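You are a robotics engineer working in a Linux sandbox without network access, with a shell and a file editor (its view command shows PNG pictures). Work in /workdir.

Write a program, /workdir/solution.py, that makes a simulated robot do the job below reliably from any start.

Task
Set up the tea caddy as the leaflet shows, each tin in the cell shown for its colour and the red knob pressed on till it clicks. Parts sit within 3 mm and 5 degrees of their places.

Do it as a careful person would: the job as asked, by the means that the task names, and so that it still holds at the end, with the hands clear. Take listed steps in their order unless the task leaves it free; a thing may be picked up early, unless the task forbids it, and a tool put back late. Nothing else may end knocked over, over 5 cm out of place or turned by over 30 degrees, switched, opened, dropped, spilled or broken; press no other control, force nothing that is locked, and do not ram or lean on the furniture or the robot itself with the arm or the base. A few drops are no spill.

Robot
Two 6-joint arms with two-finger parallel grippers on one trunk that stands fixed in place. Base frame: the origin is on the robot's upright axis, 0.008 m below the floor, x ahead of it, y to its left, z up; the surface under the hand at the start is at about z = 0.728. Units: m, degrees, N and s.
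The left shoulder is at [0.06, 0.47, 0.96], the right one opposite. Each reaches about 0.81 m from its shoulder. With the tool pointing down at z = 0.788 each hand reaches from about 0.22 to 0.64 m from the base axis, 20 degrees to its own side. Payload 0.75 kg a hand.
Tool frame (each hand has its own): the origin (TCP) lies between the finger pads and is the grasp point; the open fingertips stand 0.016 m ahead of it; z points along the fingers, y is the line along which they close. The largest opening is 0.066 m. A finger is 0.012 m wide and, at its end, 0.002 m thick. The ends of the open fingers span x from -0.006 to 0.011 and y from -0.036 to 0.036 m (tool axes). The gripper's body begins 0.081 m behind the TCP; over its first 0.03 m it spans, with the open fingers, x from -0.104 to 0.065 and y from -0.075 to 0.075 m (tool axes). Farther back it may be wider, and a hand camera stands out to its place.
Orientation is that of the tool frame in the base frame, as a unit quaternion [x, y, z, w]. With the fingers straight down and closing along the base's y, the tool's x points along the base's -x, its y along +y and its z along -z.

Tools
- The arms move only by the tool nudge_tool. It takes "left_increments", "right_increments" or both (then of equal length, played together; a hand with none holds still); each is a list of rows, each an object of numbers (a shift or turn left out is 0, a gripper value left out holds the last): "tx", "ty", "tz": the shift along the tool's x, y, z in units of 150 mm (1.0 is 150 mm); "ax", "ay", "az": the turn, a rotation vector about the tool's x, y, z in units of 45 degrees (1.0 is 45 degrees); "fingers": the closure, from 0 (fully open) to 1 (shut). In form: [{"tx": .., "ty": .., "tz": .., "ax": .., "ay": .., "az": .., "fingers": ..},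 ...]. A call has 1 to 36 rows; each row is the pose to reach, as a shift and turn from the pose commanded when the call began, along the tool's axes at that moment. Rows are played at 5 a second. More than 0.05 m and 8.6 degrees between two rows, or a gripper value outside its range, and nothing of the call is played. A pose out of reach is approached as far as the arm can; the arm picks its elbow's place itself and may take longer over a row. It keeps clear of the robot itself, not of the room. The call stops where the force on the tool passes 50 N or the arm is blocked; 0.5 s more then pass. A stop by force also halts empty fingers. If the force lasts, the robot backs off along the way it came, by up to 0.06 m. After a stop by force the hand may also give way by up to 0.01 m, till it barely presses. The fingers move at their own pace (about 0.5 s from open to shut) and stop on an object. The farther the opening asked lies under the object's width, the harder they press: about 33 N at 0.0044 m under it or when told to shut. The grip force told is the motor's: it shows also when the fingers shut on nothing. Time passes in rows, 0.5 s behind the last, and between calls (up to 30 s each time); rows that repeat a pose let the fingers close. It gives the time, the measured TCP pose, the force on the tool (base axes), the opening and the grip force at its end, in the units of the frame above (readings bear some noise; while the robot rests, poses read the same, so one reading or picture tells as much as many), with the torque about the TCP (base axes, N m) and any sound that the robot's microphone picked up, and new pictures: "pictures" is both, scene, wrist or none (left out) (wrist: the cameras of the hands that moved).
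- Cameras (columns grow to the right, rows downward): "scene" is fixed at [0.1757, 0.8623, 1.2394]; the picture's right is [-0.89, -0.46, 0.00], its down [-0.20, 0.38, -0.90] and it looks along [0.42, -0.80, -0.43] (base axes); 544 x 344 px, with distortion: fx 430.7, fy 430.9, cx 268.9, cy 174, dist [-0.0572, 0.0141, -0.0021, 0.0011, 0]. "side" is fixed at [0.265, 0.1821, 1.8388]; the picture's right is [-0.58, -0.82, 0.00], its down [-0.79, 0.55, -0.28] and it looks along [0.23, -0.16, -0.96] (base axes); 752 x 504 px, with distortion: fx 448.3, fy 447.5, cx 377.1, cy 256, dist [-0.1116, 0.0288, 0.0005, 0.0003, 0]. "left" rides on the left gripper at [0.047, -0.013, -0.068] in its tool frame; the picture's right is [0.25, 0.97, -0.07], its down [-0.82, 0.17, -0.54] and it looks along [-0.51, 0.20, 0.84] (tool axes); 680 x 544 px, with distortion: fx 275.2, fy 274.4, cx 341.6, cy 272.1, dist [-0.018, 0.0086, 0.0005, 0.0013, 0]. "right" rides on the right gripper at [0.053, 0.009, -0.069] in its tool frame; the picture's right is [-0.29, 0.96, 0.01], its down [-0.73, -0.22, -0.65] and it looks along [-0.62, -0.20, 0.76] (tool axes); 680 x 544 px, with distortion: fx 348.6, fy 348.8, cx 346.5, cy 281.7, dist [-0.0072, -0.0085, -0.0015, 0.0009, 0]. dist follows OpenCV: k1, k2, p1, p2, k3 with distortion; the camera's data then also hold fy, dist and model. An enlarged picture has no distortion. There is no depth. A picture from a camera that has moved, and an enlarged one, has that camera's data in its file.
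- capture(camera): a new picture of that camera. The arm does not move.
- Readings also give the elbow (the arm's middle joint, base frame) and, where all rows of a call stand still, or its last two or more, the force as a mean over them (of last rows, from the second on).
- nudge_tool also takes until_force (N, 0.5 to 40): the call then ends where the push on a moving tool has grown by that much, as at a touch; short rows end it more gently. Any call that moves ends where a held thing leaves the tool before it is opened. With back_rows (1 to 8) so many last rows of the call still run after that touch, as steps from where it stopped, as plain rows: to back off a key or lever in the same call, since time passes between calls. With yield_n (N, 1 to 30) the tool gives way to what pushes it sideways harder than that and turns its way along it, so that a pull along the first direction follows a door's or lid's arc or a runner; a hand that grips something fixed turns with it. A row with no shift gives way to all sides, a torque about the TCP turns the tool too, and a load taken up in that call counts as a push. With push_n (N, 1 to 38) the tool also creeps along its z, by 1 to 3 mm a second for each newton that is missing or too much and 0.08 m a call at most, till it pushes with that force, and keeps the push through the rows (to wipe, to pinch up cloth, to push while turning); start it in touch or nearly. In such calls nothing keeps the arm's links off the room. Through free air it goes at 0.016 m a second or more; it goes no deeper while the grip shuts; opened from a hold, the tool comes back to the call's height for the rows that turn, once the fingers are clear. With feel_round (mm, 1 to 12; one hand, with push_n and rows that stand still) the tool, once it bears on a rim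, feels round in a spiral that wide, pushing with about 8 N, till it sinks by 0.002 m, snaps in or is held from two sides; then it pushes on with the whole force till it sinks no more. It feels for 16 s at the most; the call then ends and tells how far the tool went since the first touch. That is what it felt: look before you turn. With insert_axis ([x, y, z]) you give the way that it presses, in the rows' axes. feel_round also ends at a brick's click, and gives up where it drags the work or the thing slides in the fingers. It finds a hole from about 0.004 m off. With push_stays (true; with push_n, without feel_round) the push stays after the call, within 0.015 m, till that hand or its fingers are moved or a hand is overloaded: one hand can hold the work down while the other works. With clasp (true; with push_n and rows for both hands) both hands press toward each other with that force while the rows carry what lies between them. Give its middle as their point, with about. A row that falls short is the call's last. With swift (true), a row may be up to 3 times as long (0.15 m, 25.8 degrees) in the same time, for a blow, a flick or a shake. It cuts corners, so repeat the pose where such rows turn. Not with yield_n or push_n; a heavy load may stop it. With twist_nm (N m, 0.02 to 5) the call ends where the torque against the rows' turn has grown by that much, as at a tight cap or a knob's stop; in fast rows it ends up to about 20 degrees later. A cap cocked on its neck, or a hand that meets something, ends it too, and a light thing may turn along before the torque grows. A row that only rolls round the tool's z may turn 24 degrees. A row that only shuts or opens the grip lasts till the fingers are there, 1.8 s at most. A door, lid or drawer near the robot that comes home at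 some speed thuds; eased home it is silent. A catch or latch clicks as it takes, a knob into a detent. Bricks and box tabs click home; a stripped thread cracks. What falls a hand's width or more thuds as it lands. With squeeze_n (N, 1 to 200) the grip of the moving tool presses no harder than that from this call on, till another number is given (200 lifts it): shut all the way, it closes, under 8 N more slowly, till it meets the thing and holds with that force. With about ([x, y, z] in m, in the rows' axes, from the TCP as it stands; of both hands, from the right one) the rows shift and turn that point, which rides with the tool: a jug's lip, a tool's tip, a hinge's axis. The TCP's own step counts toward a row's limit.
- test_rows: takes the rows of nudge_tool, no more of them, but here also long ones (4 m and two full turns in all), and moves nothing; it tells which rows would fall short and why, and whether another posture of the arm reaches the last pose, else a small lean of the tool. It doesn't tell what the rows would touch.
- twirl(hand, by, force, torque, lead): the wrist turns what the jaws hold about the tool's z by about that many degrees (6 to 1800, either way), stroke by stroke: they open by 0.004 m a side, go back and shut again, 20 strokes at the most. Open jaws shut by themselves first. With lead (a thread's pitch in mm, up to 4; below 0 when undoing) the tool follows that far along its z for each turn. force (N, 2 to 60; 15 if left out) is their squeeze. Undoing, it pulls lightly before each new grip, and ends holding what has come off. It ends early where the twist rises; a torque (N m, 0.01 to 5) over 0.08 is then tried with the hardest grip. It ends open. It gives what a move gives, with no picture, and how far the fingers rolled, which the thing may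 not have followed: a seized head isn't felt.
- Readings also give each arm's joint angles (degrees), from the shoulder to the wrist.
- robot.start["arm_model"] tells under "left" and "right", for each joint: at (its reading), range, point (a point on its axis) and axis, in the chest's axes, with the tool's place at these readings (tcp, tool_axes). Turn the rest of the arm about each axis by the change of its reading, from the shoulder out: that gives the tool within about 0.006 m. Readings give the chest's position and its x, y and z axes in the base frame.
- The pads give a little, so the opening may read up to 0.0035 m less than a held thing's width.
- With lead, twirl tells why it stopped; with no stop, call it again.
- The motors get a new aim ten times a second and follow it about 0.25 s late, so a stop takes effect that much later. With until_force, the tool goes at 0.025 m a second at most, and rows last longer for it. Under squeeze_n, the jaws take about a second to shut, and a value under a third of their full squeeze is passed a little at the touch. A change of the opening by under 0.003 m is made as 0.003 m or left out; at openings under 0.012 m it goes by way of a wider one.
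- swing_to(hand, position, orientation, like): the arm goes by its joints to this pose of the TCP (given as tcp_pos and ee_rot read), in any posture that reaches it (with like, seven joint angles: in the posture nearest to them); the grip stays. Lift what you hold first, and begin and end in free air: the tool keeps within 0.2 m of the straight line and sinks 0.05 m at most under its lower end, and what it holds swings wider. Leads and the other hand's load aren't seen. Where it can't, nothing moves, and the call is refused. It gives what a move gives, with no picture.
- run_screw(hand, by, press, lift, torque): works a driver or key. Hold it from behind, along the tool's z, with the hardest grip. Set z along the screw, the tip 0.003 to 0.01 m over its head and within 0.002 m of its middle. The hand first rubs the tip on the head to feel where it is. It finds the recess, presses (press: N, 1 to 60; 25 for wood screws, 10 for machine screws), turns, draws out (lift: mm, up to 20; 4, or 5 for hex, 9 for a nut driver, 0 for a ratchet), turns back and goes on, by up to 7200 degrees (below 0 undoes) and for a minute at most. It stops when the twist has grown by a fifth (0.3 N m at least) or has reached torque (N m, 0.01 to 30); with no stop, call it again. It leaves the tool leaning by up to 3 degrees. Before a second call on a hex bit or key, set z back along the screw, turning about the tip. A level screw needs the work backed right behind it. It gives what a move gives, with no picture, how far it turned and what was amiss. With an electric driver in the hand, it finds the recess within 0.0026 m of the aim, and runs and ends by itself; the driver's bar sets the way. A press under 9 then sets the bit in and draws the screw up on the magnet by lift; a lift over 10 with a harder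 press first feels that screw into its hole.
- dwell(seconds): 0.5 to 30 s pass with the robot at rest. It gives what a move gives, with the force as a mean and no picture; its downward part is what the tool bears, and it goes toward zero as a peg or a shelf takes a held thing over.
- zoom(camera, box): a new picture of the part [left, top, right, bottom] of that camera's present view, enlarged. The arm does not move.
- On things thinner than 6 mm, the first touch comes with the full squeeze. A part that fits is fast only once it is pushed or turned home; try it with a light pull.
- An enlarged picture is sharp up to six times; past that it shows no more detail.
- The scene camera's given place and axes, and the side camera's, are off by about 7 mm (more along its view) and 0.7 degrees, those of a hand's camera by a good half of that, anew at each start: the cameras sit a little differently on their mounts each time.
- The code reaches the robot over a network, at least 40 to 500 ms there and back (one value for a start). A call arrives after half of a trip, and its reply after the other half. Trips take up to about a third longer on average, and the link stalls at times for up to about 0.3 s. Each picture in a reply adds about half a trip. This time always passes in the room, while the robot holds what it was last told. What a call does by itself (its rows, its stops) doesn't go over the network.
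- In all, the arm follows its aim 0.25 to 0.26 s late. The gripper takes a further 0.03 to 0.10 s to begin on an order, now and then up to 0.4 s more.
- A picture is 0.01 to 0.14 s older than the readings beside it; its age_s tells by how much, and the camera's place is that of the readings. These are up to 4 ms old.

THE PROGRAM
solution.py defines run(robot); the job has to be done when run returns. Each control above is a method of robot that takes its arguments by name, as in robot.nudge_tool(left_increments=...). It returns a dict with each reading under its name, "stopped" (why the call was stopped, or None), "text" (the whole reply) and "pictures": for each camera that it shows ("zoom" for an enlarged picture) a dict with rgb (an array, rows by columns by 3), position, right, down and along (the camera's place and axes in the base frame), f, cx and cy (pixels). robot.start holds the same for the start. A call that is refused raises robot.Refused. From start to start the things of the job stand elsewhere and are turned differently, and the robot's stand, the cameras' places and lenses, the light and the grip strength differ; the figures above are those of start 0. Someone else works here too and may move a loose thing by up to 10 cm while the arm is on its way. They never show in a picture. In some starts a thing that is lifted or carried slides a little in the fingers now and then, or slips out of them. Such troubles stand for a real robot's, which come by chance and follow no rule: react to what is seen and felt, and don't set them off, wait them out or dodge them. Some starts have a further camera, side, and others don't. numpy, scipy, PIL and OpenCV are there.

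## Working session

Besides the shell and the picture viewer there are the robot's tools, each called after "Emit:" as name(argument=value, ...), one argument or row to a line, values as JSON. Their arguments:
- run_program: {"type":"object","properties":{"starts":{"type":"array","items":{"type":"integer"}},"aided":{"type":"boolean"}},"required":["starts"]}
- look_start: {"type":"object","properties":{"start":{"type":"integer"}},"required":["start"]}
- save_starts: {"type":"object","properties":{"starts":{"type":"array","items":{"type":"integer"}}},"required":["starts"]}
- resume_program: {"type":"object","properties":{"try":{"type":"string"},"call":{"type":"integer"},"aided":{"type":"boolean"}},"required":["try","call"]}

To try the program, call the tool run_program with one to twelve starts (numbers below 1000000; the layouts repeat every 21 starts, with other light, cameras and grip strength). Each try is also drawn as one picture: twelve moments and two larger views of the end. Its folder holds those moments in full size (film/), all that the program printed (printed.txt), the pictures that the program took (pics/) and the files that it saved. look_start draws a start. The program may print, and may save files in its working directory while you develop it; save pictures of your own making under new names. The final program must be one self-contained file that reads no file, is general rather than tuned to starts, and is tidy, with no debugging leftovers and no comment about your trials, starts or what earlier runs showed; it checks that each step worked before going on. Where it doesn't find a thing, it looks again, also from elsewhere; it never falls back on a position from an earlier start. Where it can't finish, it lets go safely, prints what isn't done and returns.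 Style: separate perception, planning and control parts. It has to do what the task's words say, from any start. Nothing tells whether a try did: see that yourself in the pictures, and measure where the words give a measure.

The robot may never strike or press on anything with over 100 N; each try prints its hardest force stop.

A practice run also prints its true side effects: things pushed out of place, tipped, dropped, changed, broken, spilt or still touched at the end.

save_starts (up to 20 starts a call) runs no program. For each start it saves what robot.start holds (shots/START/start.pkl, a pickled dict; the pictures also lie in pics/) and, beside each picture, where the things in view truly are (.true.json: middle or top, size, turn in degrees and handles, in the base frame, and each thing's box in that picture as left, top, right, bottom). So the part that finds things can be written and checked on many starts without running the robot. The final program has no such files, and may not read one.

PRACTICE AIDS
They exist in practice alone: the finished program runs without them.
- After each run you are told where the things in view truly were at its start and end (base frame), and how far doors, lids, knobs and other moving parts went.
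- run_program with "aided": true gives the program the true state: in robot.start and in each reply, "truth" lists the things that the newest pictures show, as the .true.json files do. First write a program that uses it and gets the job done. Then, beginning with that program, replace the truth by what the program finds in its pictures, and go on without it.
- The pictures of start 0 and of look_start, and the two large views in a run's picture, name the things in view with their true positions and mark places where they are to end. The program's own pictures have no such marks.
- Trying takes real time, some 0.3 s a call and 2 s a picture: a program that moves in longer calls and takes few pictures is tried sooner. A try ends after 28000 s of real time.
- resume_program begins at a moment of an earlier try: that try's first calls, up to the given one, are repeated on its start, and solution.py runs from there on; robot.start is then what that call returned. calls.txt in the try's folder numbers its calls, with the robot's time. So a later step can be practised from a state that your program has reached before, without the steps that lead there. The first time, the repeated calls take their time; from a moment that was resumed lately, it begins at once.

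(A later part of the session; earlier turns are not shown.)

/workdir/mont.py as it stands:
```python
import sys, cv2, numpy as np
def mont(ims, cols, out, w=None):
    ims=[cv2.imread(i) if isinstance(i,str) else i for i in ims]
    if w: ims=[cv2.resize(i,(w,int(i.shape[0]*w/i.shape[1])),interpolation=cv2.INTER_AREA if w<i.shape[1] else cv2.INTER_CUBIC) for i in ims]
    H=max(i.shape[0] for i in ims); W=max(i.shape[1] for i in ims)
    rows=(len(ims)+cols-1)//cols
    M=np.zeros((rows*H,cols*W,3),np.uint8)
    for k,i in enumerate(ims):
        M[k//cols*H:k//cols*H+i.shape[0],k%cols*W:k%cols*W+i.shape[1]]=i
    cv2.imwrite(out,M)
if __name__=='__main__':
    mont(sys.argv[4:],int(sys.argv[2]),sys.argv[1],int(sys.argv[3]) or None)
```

```bash
cd /workdir && grep -B14 Traceback runs/020_start0/log.txt | cut -c1-250; echo; grep -B32 Traceback runs/020_start13/log.txt | grep -v settle| cut -c1-220; echo;  grep -B14 Traceback runs/020_start7/log.txt | cut -c1-220; grep "^10[0-9].*fit" runs/020_start7/log.txt | cut -c1-220; python3 mont.py v/a.jpg 1 1700 runs/020_start7/fit_0104.jpg $(ls runs/020_start7/fit_*.jpg | tail -1)
```

```text
82 125s   fit align | short divider 176 0.91 [0.0 -0.0 -0.0 -0.0 0.1 -0.0] | caddy 290 0.95 [-0.2 0.1 -0.0 -0.0 0.0 -0.0] | hand  [0.1 0.0 -0.0 -0.0 0.1 -0.0] | hand  [-0.1 0.0 0.0 -0.0 0.0 0.0]
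83 127s    . settle l 2 [219.2 -48.4 832.6] over [2.1 0.9 -5.9] w 4.2 F [-1.5 2.9 0.6]
84 128s    . settle l 2 [219.6 -49.1 832.6] over [-1.8 -2.6 8.6] w 4.2 F [1.4 -2.7 -1.3]
85 129s    . settle l 2 [218.3 -49.3 832.2] over [-0.9 -2.8 9.9] w 4.2 F [0.8 -2.1 -2.2]
86 130s    . settle l 2 [218.9 -50.1 833.6] over [-0.7 -2.1 9.6] w 4.2 F [0.6 -4.7 -1.4]
86 130s   settle 4 [0.3 -0.4 -0.3] [-0.1 -0.0 0.0]
87 131s    . feed l 2 [219.8 -50.4 831.6] over [-2.3 2.0 -8.3] w 4.2 F [0.0 -0.4 1.8]
88 132s    . feed l 3 [219.3 -50.4 828.1] over [-2.7 2.2 -8.7] w 4.2 F [0.3 -0.7 2.1]
89 133s    . feed l 2 [217.9 -48.7 824.3] over [0.4 2.5 -6.7] w 4.2 F [0.2 2.7 1.6]
90 134s    . feed l 2 [218.7 -48.5 821.9] over [-1.5 -2.0 -4.5] w 4.2 F [-0.8 4.3 0.2]
91 135s    . feed l 2 [218.7 -49.4 817.8] over [-1.7 -1.5 -4.3] w 4.2 F [-0.1 5.5 0.2]
92 136s    . feed l 3 [218.0 -49.3 811.4] over [-1.4 0.7 -6.5] w 4.2 F [-0.7 1.7 0.9]
93 137s    . feed l 4 [218.8 -51.1 803.0] over [1.7 3.1 -7.7] w 4.2 F [-1.2 1.2 0.6]
94 139s    . feed l 4 [219.5 -51.2 792.8] over [1.1 4.2 -8.1] w 4.2 F [-0.1 0.2 1.8]
96 141s Traceback (most recent call last):

56 93s    . carry_caddy r 6 [287.8 -143.5 850.6] over [-1.6 -0.2 -3.3] w 9.9 F [0.2 -0.1 -1.1]
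57 94s    . carry_caddy l 4 [278.1 143.1 838.2] over [0.9 3.6 -6.4] w 9.9 F [-1.7 1.3 6.5]
57 94s    . carry_caddy r 5 [287.7 -144.4 842.8] over [0.3 -3.2 -7.9] w 9.9 F [-1.4 -1.2 8.5]
57 94s LET_GO left
58 96s    . grip l 2 [278.4 143.8 838.5] over [0.6 2.9 -6.7] w 33.7 F [0.2 -0.6 0.2]
60 99s    . lift l 8 [277.0 143.1 886.5] over [2.7 -2.6 6.6] w 33.7 F [0.5 -0.8 -3.3]
60 99s LET_GO right
61 102s    . grip r 2 [287.5 -144.1 842.9] over [0.5 -3.5 -8.0] w 33.7 F [0.3 0.0 -0.1]
63 105s    . lift r 8 [287.2 -145.1 889.2] over [3.8 1.6 6.9] w 33.7 F [-0.4 1.1 -1.8]
65 105s   fit carry_caddy | caddy 208 0.98 [0.5 -1.1 -0.0 0.1 0.2 0.2] | hand  [-0.0 -0.2 0.3 0.2 0.2 0.1] | hand  [0.1 0.2 -0.3 -0.1 -0.1 -0.2]
66 107s CHECKPOINT 2
66 107s SLOT_IN short divider
67 114s    . travel l 30 [465.0 274.9 804.3] over [-2.9 3.4 -8.1] w 12.9 F [-0.1 -0.2 2.4]
68 114s   fit confirm | short divider 16 0.18 [0.5 0.6 0.1 -1.1 0.0 -1.3] | hand  [-0.1 0.3 0.0 0.0 -0.0 -0.1]
68 114s   fit confirm | short divider 46 0.92 [5.0 4.9 1.3 -1.4 0.3 0.5] | hand  [-0.1 0.2 0.0 -0.0 -0.0 0.0]
72 119s   fit confirm | short divider 57 0.95 [-0.5 0.3 0.2 1.0 0.0 -0.0] | hand  [0.5 0.8 0.5 -0.3 0.1 -0.0]
73 120s TAKE left short divider
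74 122s    . grip l 2 [460.4 280.1 764.5] over [1.5 0.2 -3.0] w 3.7 F [-2.4 1.6 0.8]
75 124s    . lift l 7 [461.0 280.1 803.4] over [4.6 -1.8 9.4] w 3.7 F [-0.8 0.1 -2.2]
76 127s    . travel r 11 [339.1 -334.2 1059.6] over [0.2 -0.3 5.1] w 33.7 F [0.5 0.8 -0.6]
77 132s    . travel l 22 [235.9 -66.4 829.6] over [0.6 2.9 -9.1] w 3.7 F [0.6 -1.8 0.1]
77 132s WATCH right
78 138s    . travel r 23 [412.8 -85.4 870.8] over [-2.5 3.1 -2.9] w 66.0 F [-4.5 -3.3 0.1]
81 138s   fit align | short divider 260 0.97 [-0.9 0.2 -0.2 0.0 -0.8 -0.0] | caddy 157 0.55 [1.1 -0.7 0.0 0.0 0.0 -0.3] | hand  [0.0 0.2 0.4 -0.3 0.1 0.2] | hand  [0.3 0.5 0.5 0.1 -0.1 -0.0]
81 138s   fit align | short divider 259 0.98 [-1.9 0.2 -1.1 0.2 -2.4 0.3] | caddy 155 0.55 [2.5 -0.1 1.2 -0.0 -0.0 0.8] | hand  [-1.9 0.2 2.1 0.2 0.5 0.5] | hand  [0.4 1.7 -0.3 0.5 0.1 -0.4]
81 138s Traceback (most recent call last):

362 487s    . lift r 7 [498.4 -283.3 832.0] over [4.0 4.1 11.1] w 42.9 F [0.5 -0.1 -3.1]
363 494s    . travel r 30 [302.9 -56.0 894.0] over [-3.1 -1.4 -7.1] w 42.9 F [0.3 1.0 0.9]
363 494s WATCH left
364 495s    . travel l 4 [347.3 111.8 920.1] over [1.1 -3.1 -1.5] w 66.0 F [-3.2 2.5 0.6]
367 495s   fit align | black tin 117 0.75 [-0.0 0.2 -3.0 0.1 -0.0 -0.0] | caddy 307 0.81 [-0.1 0.4 -0.0 -0.0 0.0 -0.0] | hand  [-0.5 0.0 -0.3 -0.3 -0.4 0.1] | hand  [0.3 -0.5 -0.3 -0.1 0.1 0.2]
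368 497s    . settle r 2 [302.4 -56.3 890.3] over [2.0 -3.6 -4.6] w 42.9 F [-0.3 0.3 0.2]
369 498s    . settle r 2 [303.7 -57.2 892.2] over [4.6 2.0 11.5] w 42.9 F [-1.3 -0.7 -2.8]
369 498s   settle 2 [-0.7 -0.4 -0.2] [-0.0 -0.2 0.1]
370 500s    . settle r 8 [304.8 -58.2 854.2] over [0.2 -3.2 -7.0] w 42.9 F [0.0 1.0 0.3]
370 500s   settle 1 [0.4 -1.2 0.5] [-0.0 -0.1 -0.1]
371 503s    . settle r 10 [303.4 -56.8 805.6] over [-2.6 -2.6 -6.6] w 42.9 F [1.3 0.9 0.1]
371 503s   settle 1 [-1.0 0.5 -0.0] [-0.0 0.2 0.1]
374 503s   fit align | black tin 61 0.49 [1.5 -0.6 -1.2 -0.3 -0.7 0.0] | caddy 275 0.83 [-0.3 0.4 0.0 -0.0 -0.0 0.0] | hand  [-0.4 -0.9 -0.2 -0.0 0.3 0.1] | hand  [0.2 0.3 1.0 -0.0 -0.1 -0.2]
374 503s   fit align | black tin 62 0.50 [6.1 -1.7 -4.0 -0.8 -1.5 0.0] | caddy 277 0.78 [-0.3 0.3 0.1 -0.0 -0.0 0.1] | hand  [0.1 -0.4 -0.1 0.1 0.2 0.1] | hand  [-0.1 0.3 0.7 -0.1 0.1 -0.2]
374 503s Traceback (most recent call last):
104 146s   fit leave_seated | short divider 99 0.61 [0.2 0.6 -0.5 -0.1 -0.6 -0.0] | caddy 149 0.46 [-0.1 0.6 0.0 -0.0 -0.0 -0.0] | hand  [-0.0 -0.1 -0.1 0.0 -0.1 -0.0] | hand  [0.3 0.1 0.2 0.0 -0.1 -0.0]
104 146s   fit leave_seated | short divider 113 0.63 [0.6 0.7 -0.1 0.0 -1.2 0.1] | caddy 144 0.45 [-0.1 0.7 0.0 -0.0 0.0 -0.0] | hand  [-0.1 -0.1 -0.1 0.0 -0.1 -0.0] | hand  [0.2 0.1 0.1 0.0 -0.1 -0.0]
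107 154s   fit confirm | short divider 53 0.95 [1.3 -1.4 0.6 0.4 0.0 -0.1] | hand  [-0.2 -0.6 0.3 0.1 -0.0 -0.0]
109 156s   fit confirm | short divider 52 0.95 [-0.0 -0.0 0.1 -0.0 -0.0 0.0] | hand  [0.1 -0.1 0.3 0.0 -0.0 0.0]
```

View /workdir/v/a.jpg

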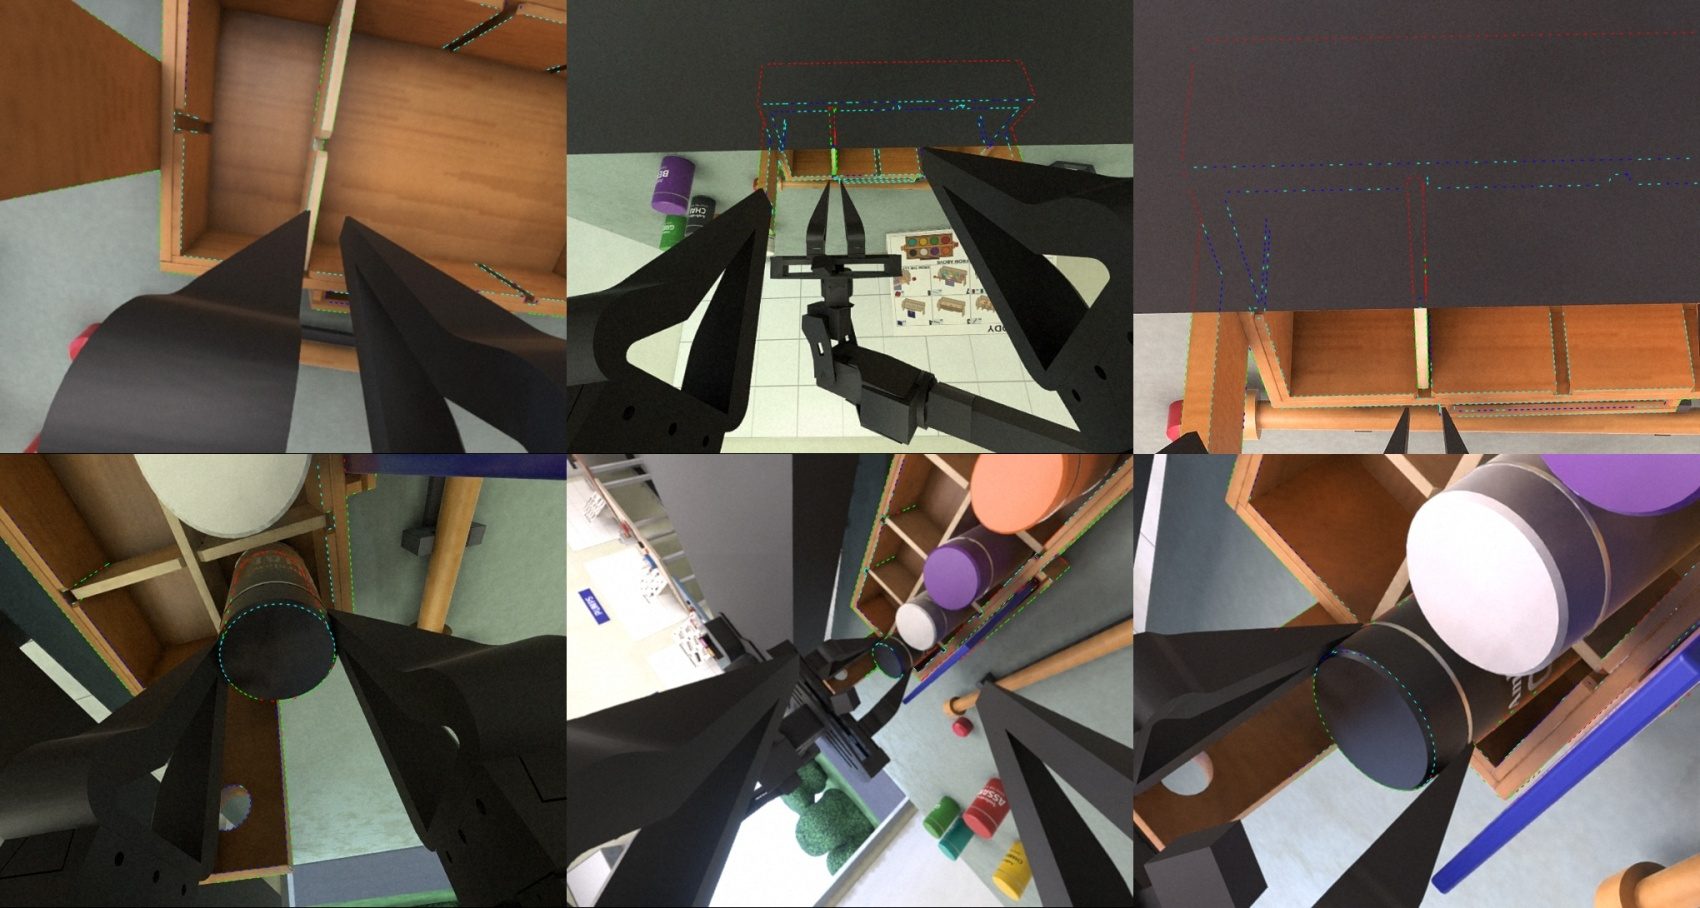

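```bash
cd /workdir && wc -l src/*.py dev/*.py && ls runs | tail -20
```

```text
   104 src/a_geometry.py
   144 src/b_shapes.py
    69 src/c_parts.py
   103 src/d_kinematics.py
   206 src/e_vision.py
    76 src/f_calibration.py
    52 src/g_tracking.py
   190 src/h_planning.py
    49 src/h_planning2.py
   151 src/h_planning3.py
   172 src/i_control.py
   346 src/j_job.py
    24 dev/cal1.py
    47 dev/cal2.py
    25 dev/cal3.py
     8 dev/cam0.py
     5 dev/ed.py
    27 dev/fing1.py
    60 dev/fing2.py
    61 dev/hooks.py
    24 dev/hull.py
    45 dev/kin0.py
    24 dev/lib.py
    41 dev/live.py
    21 dev/live_a.py
    31 dev/mock.py
     9 dev/plot.py
  1662 dev/sol.py
    15 dev/stiff.py
    14 dev/t1.py
    13 dev/t10.py
    18 dev/t2.py
    16 dev/t3.py
    31 dev/t4.py
    36 dev/t5.py
    12 dev/t6.py
    24 dev/t7.py
    12 dev/t8.py
    21 dev/t9.py
    28 dev/truthy.py
  4016 total
010_start7
011_start0
012_start0
013_start0
013_start5
014_start0
015_start0
016_start0
017_start0
018_start0
018_start11
018_start5
018_start8
019_start0
019_start11
019_start5
019_start8
020_start0
020_start13
020_start7
```

```bash
cd /workdir && cat src/a_geometry.py src/b_shapes.py src/c_parts.py src/d_kinematics.py
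```

```text
import itertools
import os

os.environ.setdefault("OPENBLAS_NUM_THREADS", "1")

import cv2
import numpy as np
from scipy.optimize import least_squares, linear_sum_assignment
from scipy.spatial import ConvexHull
from scipy.spatial.transform import Rotation

cv2.setNumThreads(1)

MM = 0.001
DEG = np.pi / 180
TABLE_GUESS = 0.725   # only where the search begins; the height is measured
X, Y, Z = np.eye(3)


class Trouble(Exception):
    """A step could not be done or could not be confirmed."""


# =============================================================================
# Geometry
# =============================================================================

def norm(v):
    return float(np.linalg.norm(v))


def unit(v):
    return v / (np.linalg.norm(v, axis=-1, keepdims=True) + 1e-12)


def turn(rotvec):
    return cv2.Rodrigues(np.asarray(rotvec, float))[0]


def rotvec(R):
    return Rotation.from_matrix(R).as_rotvec()


def pose(R=np.eye(3), p=(0, 0, 0)):
    T = np.eye(4)
    T[:3, :3], T[:3, 3] = R, p
    return T


def shift(p):
    return pose(p=p)


def inverse(T):
    return pose(T[:3, :3].T, -T[:3, :3].T @ T[:3, 3])


def apply(T, points):
    return np.asarray(points) @ T[:3, :3].T + T[:3, 3]


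def twist(xi):
    """The pose for a shift xi[:3] and a turn xi[3:]."""
    return pose(turn(xi[3:]), xi[:3])


def difference(A, B):
    """Shift and turn that lead from A to B, in A's axes."""
    D = inverse(A) @ B
    return np.r_[D[:3, 3], rotvec(D[:3, :3])]


def between(A, B, share):
    return A @ twist(share * difference(A, B))


def yaw_of(T):
    return float(np.arctan2(T[1, 0], T[0, 0]))


def wrap(angle):
    return (angle + np.pi) % (2 * np.pi) - np.pi


class Frame:
    """A pose that rides on a parent frame, or stands in the base frame."""

    def __init__(self, local, parent=None):
        self.local, self.parent = local, parent

    @property
    def T(self):
        return self.local if self.parent is None else self.parent.T @ self.local

    @property
    def p(self):
        return self.T[:3, 3]

    def put(self, T, parent=None):
        self.parent = parent
        self.local = T if parent is None else inverse(parent.T) @ T

    def rides_on(self, other):
        return self is other or (self.parent is not None and self.parent.rides_on(other))


# =============================================================================
# Shapes of the parts (mm, at nominal size; the common scale is measured)
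# =============================================================================

# Colours as log(R/G), log(G/B).
CHROMA = {
    "table": (-0.12, 0.02), "grey": (0.0, 0.0), "oak": (0.40, 0.62), "birch": (0.16, 0.32), "blue": (0.0, -1.30),
    "red": (1.30, 0.0), "orange": (0.72, 0.95), "yellow": (0.17, 1.45), "green": (-0.75, 0.80),
    "teal": (-1.05, -0.05), "purple": (0.62, -1.0), "white": (0.02, 0.03), "black": (0.0, -0.05),
}
DARK_COLOURS = ("grey", "black")
TIN_COLOURS = ("red", "orange", "yellow", "green", "teal", "purple", "white", "black")


def hull_planes(points):
    return np.unique(np.round(ConvexHull(points).equations, 7), axis=0)


def corners(lo, hi):
    return np.array(list(itertools.product(*zip(lo, hi))), float)


def skin_points(vertices, spacing=12 * MM):
    """Points along the edges and face diagonals of a convex solid, with its corners."""
    pairs = {tuple(sorted(pair)) for face in ConvexHull(vertices).simplices for pair in itertools.combinations(face, 2)}
    points = np.vstack([np.linspace(vertices[a], vertices[b], int(2 * norm(vertices[a] - vertices[b]) / spacing) + 2)
                        for a, b in pairs])
    points = points[np.argsort(-np.linalg.norm((points - vertices.mean(0)) / np.ptp(vertices, axis=0), axis=1))]
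    return np.vstack([vertices, points[np.unique(points // spacing, axis=0, return_index=True)[1]]])


class Shape:
    """Convex solids for occlusion and clearance, and edge samples for fitting.

    An edge sample is a point, the edge's direction there and a direction out of the material.
    """

    def __init__(self, solids, lines=()):
        self.solids = [np.asarray(s, float) * MM for s in solids]
        planes = [hull_planes(s) for s in self.solids]
        most = max(map(len, planes))
        self.planes = np.array([np.resize(p, (most, 4)) for p in planes], np.float32).transpose(1, 0, 2)
        self.vertices = np.vstack(self.solids)
        self.centre = (self.vertices.min(0) + self.vertices.max(0)) / 2
        self.radius = np.linalg.norm(self.vertices - self.centre, axis=1).max()
        self.skin = np.vstack([skin_points(s) for s in self.solids])
        first, samples = self.solids[0], []
        for a, b in lines:
            faces = planes[0][np.abs(planes[0] @ np.r_[(first[a] + first[b]) / 2, 1]) < 1e-6]
            samples += [(p, unit(first[b] - first[a]), unit(faces[:, :3].sum(0)))
                        for p in np.linspace(first[a], first[b], int(norm(first[b] - first[a]) / MM) + 2)[1:-1]]
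        self.edges = np.reshape(samples, (-1, 3, 3))

    def edge_samples(self, eye):
        return self.edges

    def distance(self, points):
        """A lower bound of each point's distance from the shape; below 0 inside."""
        return (self.planes[..., :3] @ points.T.astype(np.float32) + self.planes[..., 3:]).max(0).min(0)

    def hit(self, eye, rays):
        """How far along each ray the shape is first met (inf if never)."""
        slope = self.planes[..., :3] @ rays.T.astype(np.float32)
        slope[slope == 0] = 1e-12
        t = -(self.planes[..., :3] @ eye.astype(np.float32) + self.planes[..., 3])[..., None] / slope
        enter = np.where(slope < 0, t, 0).max(0)
        leave = np.where(slope > 0, t, np.inf).min(0)
        return np.where(enter < leave, enter, np.inf).min(0)


class Blocks(Shape):
    """A union of boxes, each given as (x0, x1, y0, y1, z0, z1)."""

    def __init__(self, boxes, spacing=3.0):
        boxes = [(np.minimum(b[0::2], b[1::2]), np.maximum(b[0::2], b[1::2])) for b in boxes]
        super().__init__([corners(lo, hi) for lo, hi in boxes])
        samples = []
        for (lo, hi), a, su, sv in itertools.product(boxes, range(3), (-1, 1), (-1, 1)):
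            along, u, v = np.eye(3)[a], su * np.eye(3)[a - 1], sv * np.eye(3)[a - 2]
            half = (hi - lo) / 2
            count = max(1, int((2 * half[a] - 3) / spacing))
            steps = (np.arange(count) - (count - 1) / 2) * spacing
            points = ((lo + hi) / 2 + half * (u + v) + np.outer(steps, along)) * MM
            free = np.all([self.distance(points + 0.1 * MM * d) > 0 for d in (u + v, u - v, v - u)], axis=0)
            samples += [(p, along, unit(u + v)) for p in points[free]]
        self.edges = np.array(samples)

    def add_hole(self, centre, radius):
        """Add the rim of a hole that runs along x."""
        angle = np.linspace(0, 2 * np.pi, 24, endpoint=False)[:, None]
        radial = np.cos(angle) * Y + np.sin(angle) * Z
        rim = (np.asarray(centre) + radius * radial) * MM
        face = X if self.distance(rim[:1] + 0.1 * MM * X)[0] > 0 else -X
        self.edges = np.vstack([self.edges, np.stack([rim, np.cross(X, radial), unit(face - radial)], 1)])


class Turned(Shape):
    """A body of revolution about z; each section is a convex profile of (radius, z) points."""

    def __init__(self, sections, spacing=3.0):
        angle = np.linspace(0, 2 * np.pi, 16, endpoint=False)
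        super().__init__([[(r * np.cos(a), r * np.sin(a), z) for r, z in s for a in angle] for s in sections])
        self.sections, self.spacing = [np.array(s) * MM for s in sections], spacing * MM

    def edge_samples(self, eye):
        samples = []
        for profile in self.sections:
            steps = np.diff(np.vstack([(0, profile[0, 1]), profile, (0, profile[-1, 1])]), axis=0)
            normals = unit(np.c_[steps[:, 1], -steps[:, 0]])
            for k, (r, z) in enumerate(profile):
                angle = np.linspace(0, 2 * np.pi, int(2 * np.pi * r / self.spacing) + 6, endpoint=False)[:, None]
                radial = np.cos(angle) * X + np.sin(angle) * Y
                points = r * radial + z * Z
                below, above = (n[0] * radial + n[1] * Z for n in normals[k:k + 2])
                seen = (((eye - points) * below).sum(1) > 0) | (((eye - points) * above).sum(1) > 0)
                samples.append(np.stack([points, np.cross(Z, radial), unit(below + above)], 1)[seen])
            for (r, z0), (r1, z1) in zip(profile, profile[1:]):
                if r == r1 and norm(eye[:2]) > 1.02 * r:
                    for side in (-1, 1):
                        out = turn(Z * (np.arctan2(eye[1], eye[0]) + side * np.arccos(r / norm(eye[:2])))) @ X
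                        heights = np.arange(z0 + self.spacing / 2, z1, self.spacing)
                        samples.append(np.reshape([(r * out + z * Z, Z, out) for z in heights], (-1, 3, 3)))
        return np.vstack(samples)


class Body(Frame):
    def __init__(self, name, shape, colour, local, scale=1.0, parent=None):
        super().__init__(local, parent)
        self.name, self.shape, self.colour, self.scale = name, shape, colour, scale

    def at(self, x, y, z):
        """The point with these nominal coordinates (mm), in the base frame."""
        return apply(self.T, np.array([x, y, z]) * MM * self.scale)

    def outside(self, points):
        return apply(self.T, np.asarray(points) * self.scale)

    def inside(self, points):
        return apply(inverse(self.T), points) / self.scale

    def distance(self, points):
        return self.shape.distance(self.inside(points)) * self.scale


# The caddy's x runs to the robot's right and its y to the back. Plates stand on their x axis.
LENGTH, WIDTH, RIM, FLOOR, POST, POST_TOP, HOLE = 137.9, 72.8, 55.0, 7.8, 10.0, 156.8, 135.1
PITCH, POCKET, POCKET_FLOOR = 65.0, 76.0, 30.0
PLATE, DIVIDER_HEIGHT, CARD_HEIGHT, SLOT_PITCH, SLOT_FLOOR = 5.0, 44.0, 115.0, 40.0, 8.0
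TIN_RADIUS, TIN_HEIGHT = 23.8, 85.0
ROD_LENGTH, ROD_RADIUS, ROD_HEAD, ROD_STUB, ROD_AXIS = 329.0, 8.0, 20.0, 12.0, 25.0
KNOB_RADIUS, KNOB_HEIGHT = 14.0, 21.8


def caddy_shape(wall=5.9, liner=10.2, groove=3.25):
    boxes = [(-LENGTH, LENGTH, -WIDTH, WIDTH, 0, FLOOR), (-58, 58, 79.2, 84.7, POCKET_FLOOR, RIM),
             (-58, 58, WIDTH, 84.7, POCKET_FLOOR - 5, POCKET_FLOOR)]
    ribs = [-LENGTH + wall - groove, -PITCH, 0, PITCH, LENGTH - wall + groove]
    for s in (-1, 1):
        boxes += [(-LENGTH, LENGTH, s * (WIDTH - wall), s * WIDTH, FLOOR, RIM),
                  (s * (LENGTH - wall), s * LENGTH, wall - WIDTH, WIDTH - wall, FLOOR, RIM),
                  (s * LENGTH, s * (LENGTH + POST), -21.9, 21.9, 0, POST_TOP),
                  (s * 51, s * 58, WIDTH, 79.2, POCKET_FLOOR, RIM)]
        boxes += [(a + groove, b - groove, s * (WIDTH - liner), s * (WIDTH - wall), FLOOR, RIM)
                  for a, b in zip(ribs, ribs[1:])]
        boxes += [(s * (LENGTH - liner), s * (LENGTH - wall), t * groove, t * (WIDTH - liner), FLOOR, RIM)
                  for t in (-1, 1)]
    shape = Blocks(boxes)
    for x in (-LENGTH - POST, -LENGTH, LENGTH, LENGTH + POST):
        shape.add_hole((x, 0, HOLE), 8.6)
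    return shape


def plate_shape(length, height, notches=(), notch_z=(0, 0)):
    t, ends = PLATE / 2, [-length / 2 - 3, *notches, length / 2 + 3]
    whole = (notch_z[1], height) if notch_z[0] == 0 else (0, notch_z[0])
    teeth = [(a + 3, b - 3, -t, t, *notch_z) for a, b in zip(ends, ends[1:]) if notches]
    return Blocks([(-length / 2, length / 2, -t, t, *whole)] + teeth)


CADDY = caddy_shape()
SHORT = plate_shape(131.5, DIVIDER_HEIGHT, [0], (22, DIVIDER_HEIGHT))
LONG = plate_shape(261.5, DIVIDER_HEIGHT, [-PITCH, 0, PITCH], (0, 22))
CARD = plate_shape(100, CARD_HEIGHT)
RACK = Blocks([(s * 29, s * 41, max(y + 3, -99), min(y + 37, 99), SLOT_FLOOR, 28) for s in (-1, 1) for y in range(-120, 81, 40)]
              + [(s * 29, s * 41, -99, 99, 0, SLOT_FLOOR) for s in (-1, 1)]
              + [(-29, 29, s * 87, s * 99, 0, SLOT_FLOOR) for s in (-1, 1)])
REST = Blocks([(s * 85, s * 97, -18, 18, 0, 16) for s in (-1, 1)] + [(-85, 85, -6, 6, 0, 5)]
              + [(s * 85, s * 97, t * 9, t * 18, 16, 24) for s in (-1, 1) for t in (-1, 1)])
TIN = Turned([[(TIN_RADIUS, 2.5), (TIN_RADIUS, TIN_HEIGHT)]])
ROD = Turned([[(10, 0), (14, 4), (14, ROD_HEAD)],
              [(ROD_RADIUS, ROD_HEAD), (ROD_RADIUS, ROD_LENGTH - ROD_STUB - 3), (6, ROD_LENGTH - ROD_STUB)],
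              [(5.5, ROD_LENGTH - ROD_STUB), (5.5, ROD_LENGTH - 1.5), (4.2, ROD_LENGTH)]])
KNOB = Turned([[(KNOB_RADIUS, 0), (KNOB_RADIUS, KNOB_HEIGHT - 4), (10, KNOB_HEIGHT)]], spacing=2.0)

# The gripper in tool axes; a finger's y counts outward from its pad.
PINCH = np.array([3.3, 0, 14]) * MM
FINGER_END = np.array([(-1.8, 0.2, 16.2), (8.4, 0.2, 16.2), (8.4, 1.9, 16.2), (-1.8, 1.9, 16.2),
                       (-14, 3.3, -24), (20.7, 3.3, -24), (17, 18.4, -24), (-10.4, 18.4, -24)])
FINGER_ROOT = np.array([(-22, 5, -44), (27, 5, -44), (24, 26, -44), (-18, 26, -44),
                        (-20, 5, -75), (25, 5, -75), (23, 26, -75), (-16, 26, -75)])
FINGERS = [Shape([FINGER_END * (1, s, 1), np.vstack([FINGER_END[4:], FINGER_ROOT]) * (1, s, 1)],
                 lines=[(0, 1), (1, 2), (2, 3), (3, 0), (0, 4), (1, 5), (2, 6), (3, 7)]) for s in (-1, 1)]
LINKS = [Blocks([(-32, 32, -45, 45, 0, 330)], 50), Blocks([(-25, 25, -45, 45, 0, 315)], 50)]
OPENING = 66 * MM
TRUNK = Blocks([(-100, 172, -600, 600, 700, 835)] + [(-40, 150, s * 380, s * 560, 835, 1000) for s in (-1, 1)], 500)


def palm_shape(lens):
    x, y, z = lens / MM
    return Blocks([(-24, 30, -75, 75, -99, -75), (-28, 28, -30, 30, -215, -99), (-108, -28, -23, 23, -140, -98),
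                   (30, x + 20, y - 15, y + 15, z - 22, z + 6)], 500)


# =============================================================================
# The arms as the program knows them
# =============================================================================

UPPER_ARM, FOREARM, HAND, CRANK = 0.30585, 0.3, 0.1997, 0.196
REACH = 0.596
MOVING_JOINTS = [0, 1, 3, 4, 5, 6]


class Chain:
    """One arm's kinematics, with the errors of its readings and the mount of its camera."""

    def __init__(self, name, start):
        model = start["arm_model"][name]
        self.name, self.side = name, 1 if name == "left" else -1
        self.shoulder = np.add(start["chest position"], model["point"][1])
        self.signs = np.where([1, 0, 0, 1, 0, 1], np.sign(model["axis"][0][2]), 1)
        self.limits = np.array(model["range"])[MOVING_JOINTS] * DEG
        self.offsets, self.sag = np.zeros(6), np.zeros(6)
        self.mount = inverse(self.forward(self.read(start))) @ camera_pose(start["pictures"][name])
        self.palm = palm_shape(self.mount[:3, 3])

    def frames(self, q):
        """The poses of upper arm, forearm and tool."""
        waist = turn(Z * q[0])
        upper = pose(waist @ turn(Y * (q[1] + CRANK)), self.shoulder)
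        fore = pose(waist @ turn(Y * (q[1] + q[2])), apply(upper, Z * UPPER_ARM))
        R = fore[:3, :3] @ turn(Z * q[3]) @ turn(Y * q[4]) @ turn(Z * q[5])
        return upper, fore, pose(R, apply(fore, Z * FOREARM) + HAND * R[:, 2])

    def forward(self, q):
        return self.frames(q)[2]

    def jacobian(self, q, point=(0, 0, 0)):
        """Shift of a point of the tool, and the tool's turn, per turn of each joint."""
        upper, fore, tool = self.frames(q)
        axes = np.array([Z, upper[:3, 1], fore[:3, 1], fore[:3, 2], fore[:3, :3] @ turn(Z * q[3]) @ Y, tool[:3, 2]])
        pivots = np.array([self.shoulder] * 2 + [fore[:3, 3]] * 2 + [apply(fore, Z * FOREARM)] * 2)
        return np.vstack([np.cross(axes, apply(tool, point) - pivots).T, axes.T])

    def wrist(self, T):
        return T[:3, 3] - HAND * T[:3, 2] - self.shoulder

    def solve(self, T):
        w = self.wrist(T)
        bend = np.arccos(np.clip((w @ w - UPPER_ARM ** 2 - FOREARM ** 2) / (2 * UPPER_ARM * FOREARM), -1, 1))
        lean = np.arctan2(norm(w[:2]), w[2]) - np.arctan2(FOREARM * np.sin(bend), UPPER_ARM + FOREARM * np.cos(bend))
        waist = np.arctan2(w[1], w[0])
        M = (turn(Z * waist) @ turn(Y * (lean + bend))).T @ T[:3, :3]
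        return np.array([waist, lean - CRANK, bend + CRANK, np.arctan2(M[1, 2], M[0, 2]),
                         np.arccos(np.clip(M[2, 2], -1, 1)), np.arctan2(M[2, 1], -M[2, 0])])

    def read(self, reply):
        """The joint readings, sharpened by the finer reading of the tool's pose."""
        q = np.array(reply[self.name + "_joint angles"])[MOVING_JOINTS] * self.signs * DEG
        T = self.forward(q)
        gap = np.r_[reply[self.name + "_tcp_pos"] - T[:3, 3],
                    rotvec(Rotation.from_quat(reply[self.name + "_ee_rot"]).as_matrix() @ T[:3, :3].T)]
        J, weights = self.jacobian(q), np.repeat([200.0, 1.0], 3)
        return q + np.linalg.solve(J.T * weights @ J + np.eye(6), J.T @ (weights * gap))

    def levers(self, q):
        """The lever of the hand's weight about each joint."""
        return -self.jacobian(q, (-0.01, 0, -0.1))[2]

    def error(self, q):
        return self.offsets + self.sag * self.levers(q)

    def readings_for(self, T):
        """The joint readings at which the tool truly stands at T."""
        q = self.solve(T)
        return q - self.error(q - self.offsets)

    def strain(self, T):
        """0 for an easy posture, 1 where the arm's range ends."""
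        reach = norm(self.wrist(T))
        if reach > REACH:
            return 1 + (reach - REACH) / 0.03
        q = self.solve(T) - self.offsets
        room = min(np.minimum(q - self.limits[:, 0], self.limits[:, 1] - q).min(), q[4] - 12 * DEG)
        return max(0, 1 + (reach - REACH) / 0.03, 1 - (room - 3 * DEG) / (12 * DEG), 1 + (0.2 - reach) / 0.04)


class Limb:
    """The bodies of an arm at one moment. trim is what a picture has added to the tool's pose."""

    def __init__(self, chain, q, width):
        self.chain, self.q, self.width, self.trim = chain, q, width, pose()
        self.tool = Body("hand", chain.palm, "grey", pose())
        self.camera = Frame(chain.mount, self.tool)
        self.fingers = [Body("finger", shape, "grey", pose(), parent=self.tool) for shape in FINGERS]
        self.links = [Body("arm", shape, "grey", pose()) for shape in LINKS]
        self.bodies = [self.tool, *self.fingers, *self.links]
        self.outer = [self.tool, *self.fingers, self.links[1]]
        self.place()

    def place(self):
        self.links[0].local, self.links[1].local, tool = self.chain.frames(self.q + self.chain.error(self.q))
        self.tool.local, self.camera.local = tool @ self.trim, self.chain.mount
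        for finger, side in zip(self.fingers, (-1, 1)):
            finger.local = shift(side * self.width / 2 * Y)
```

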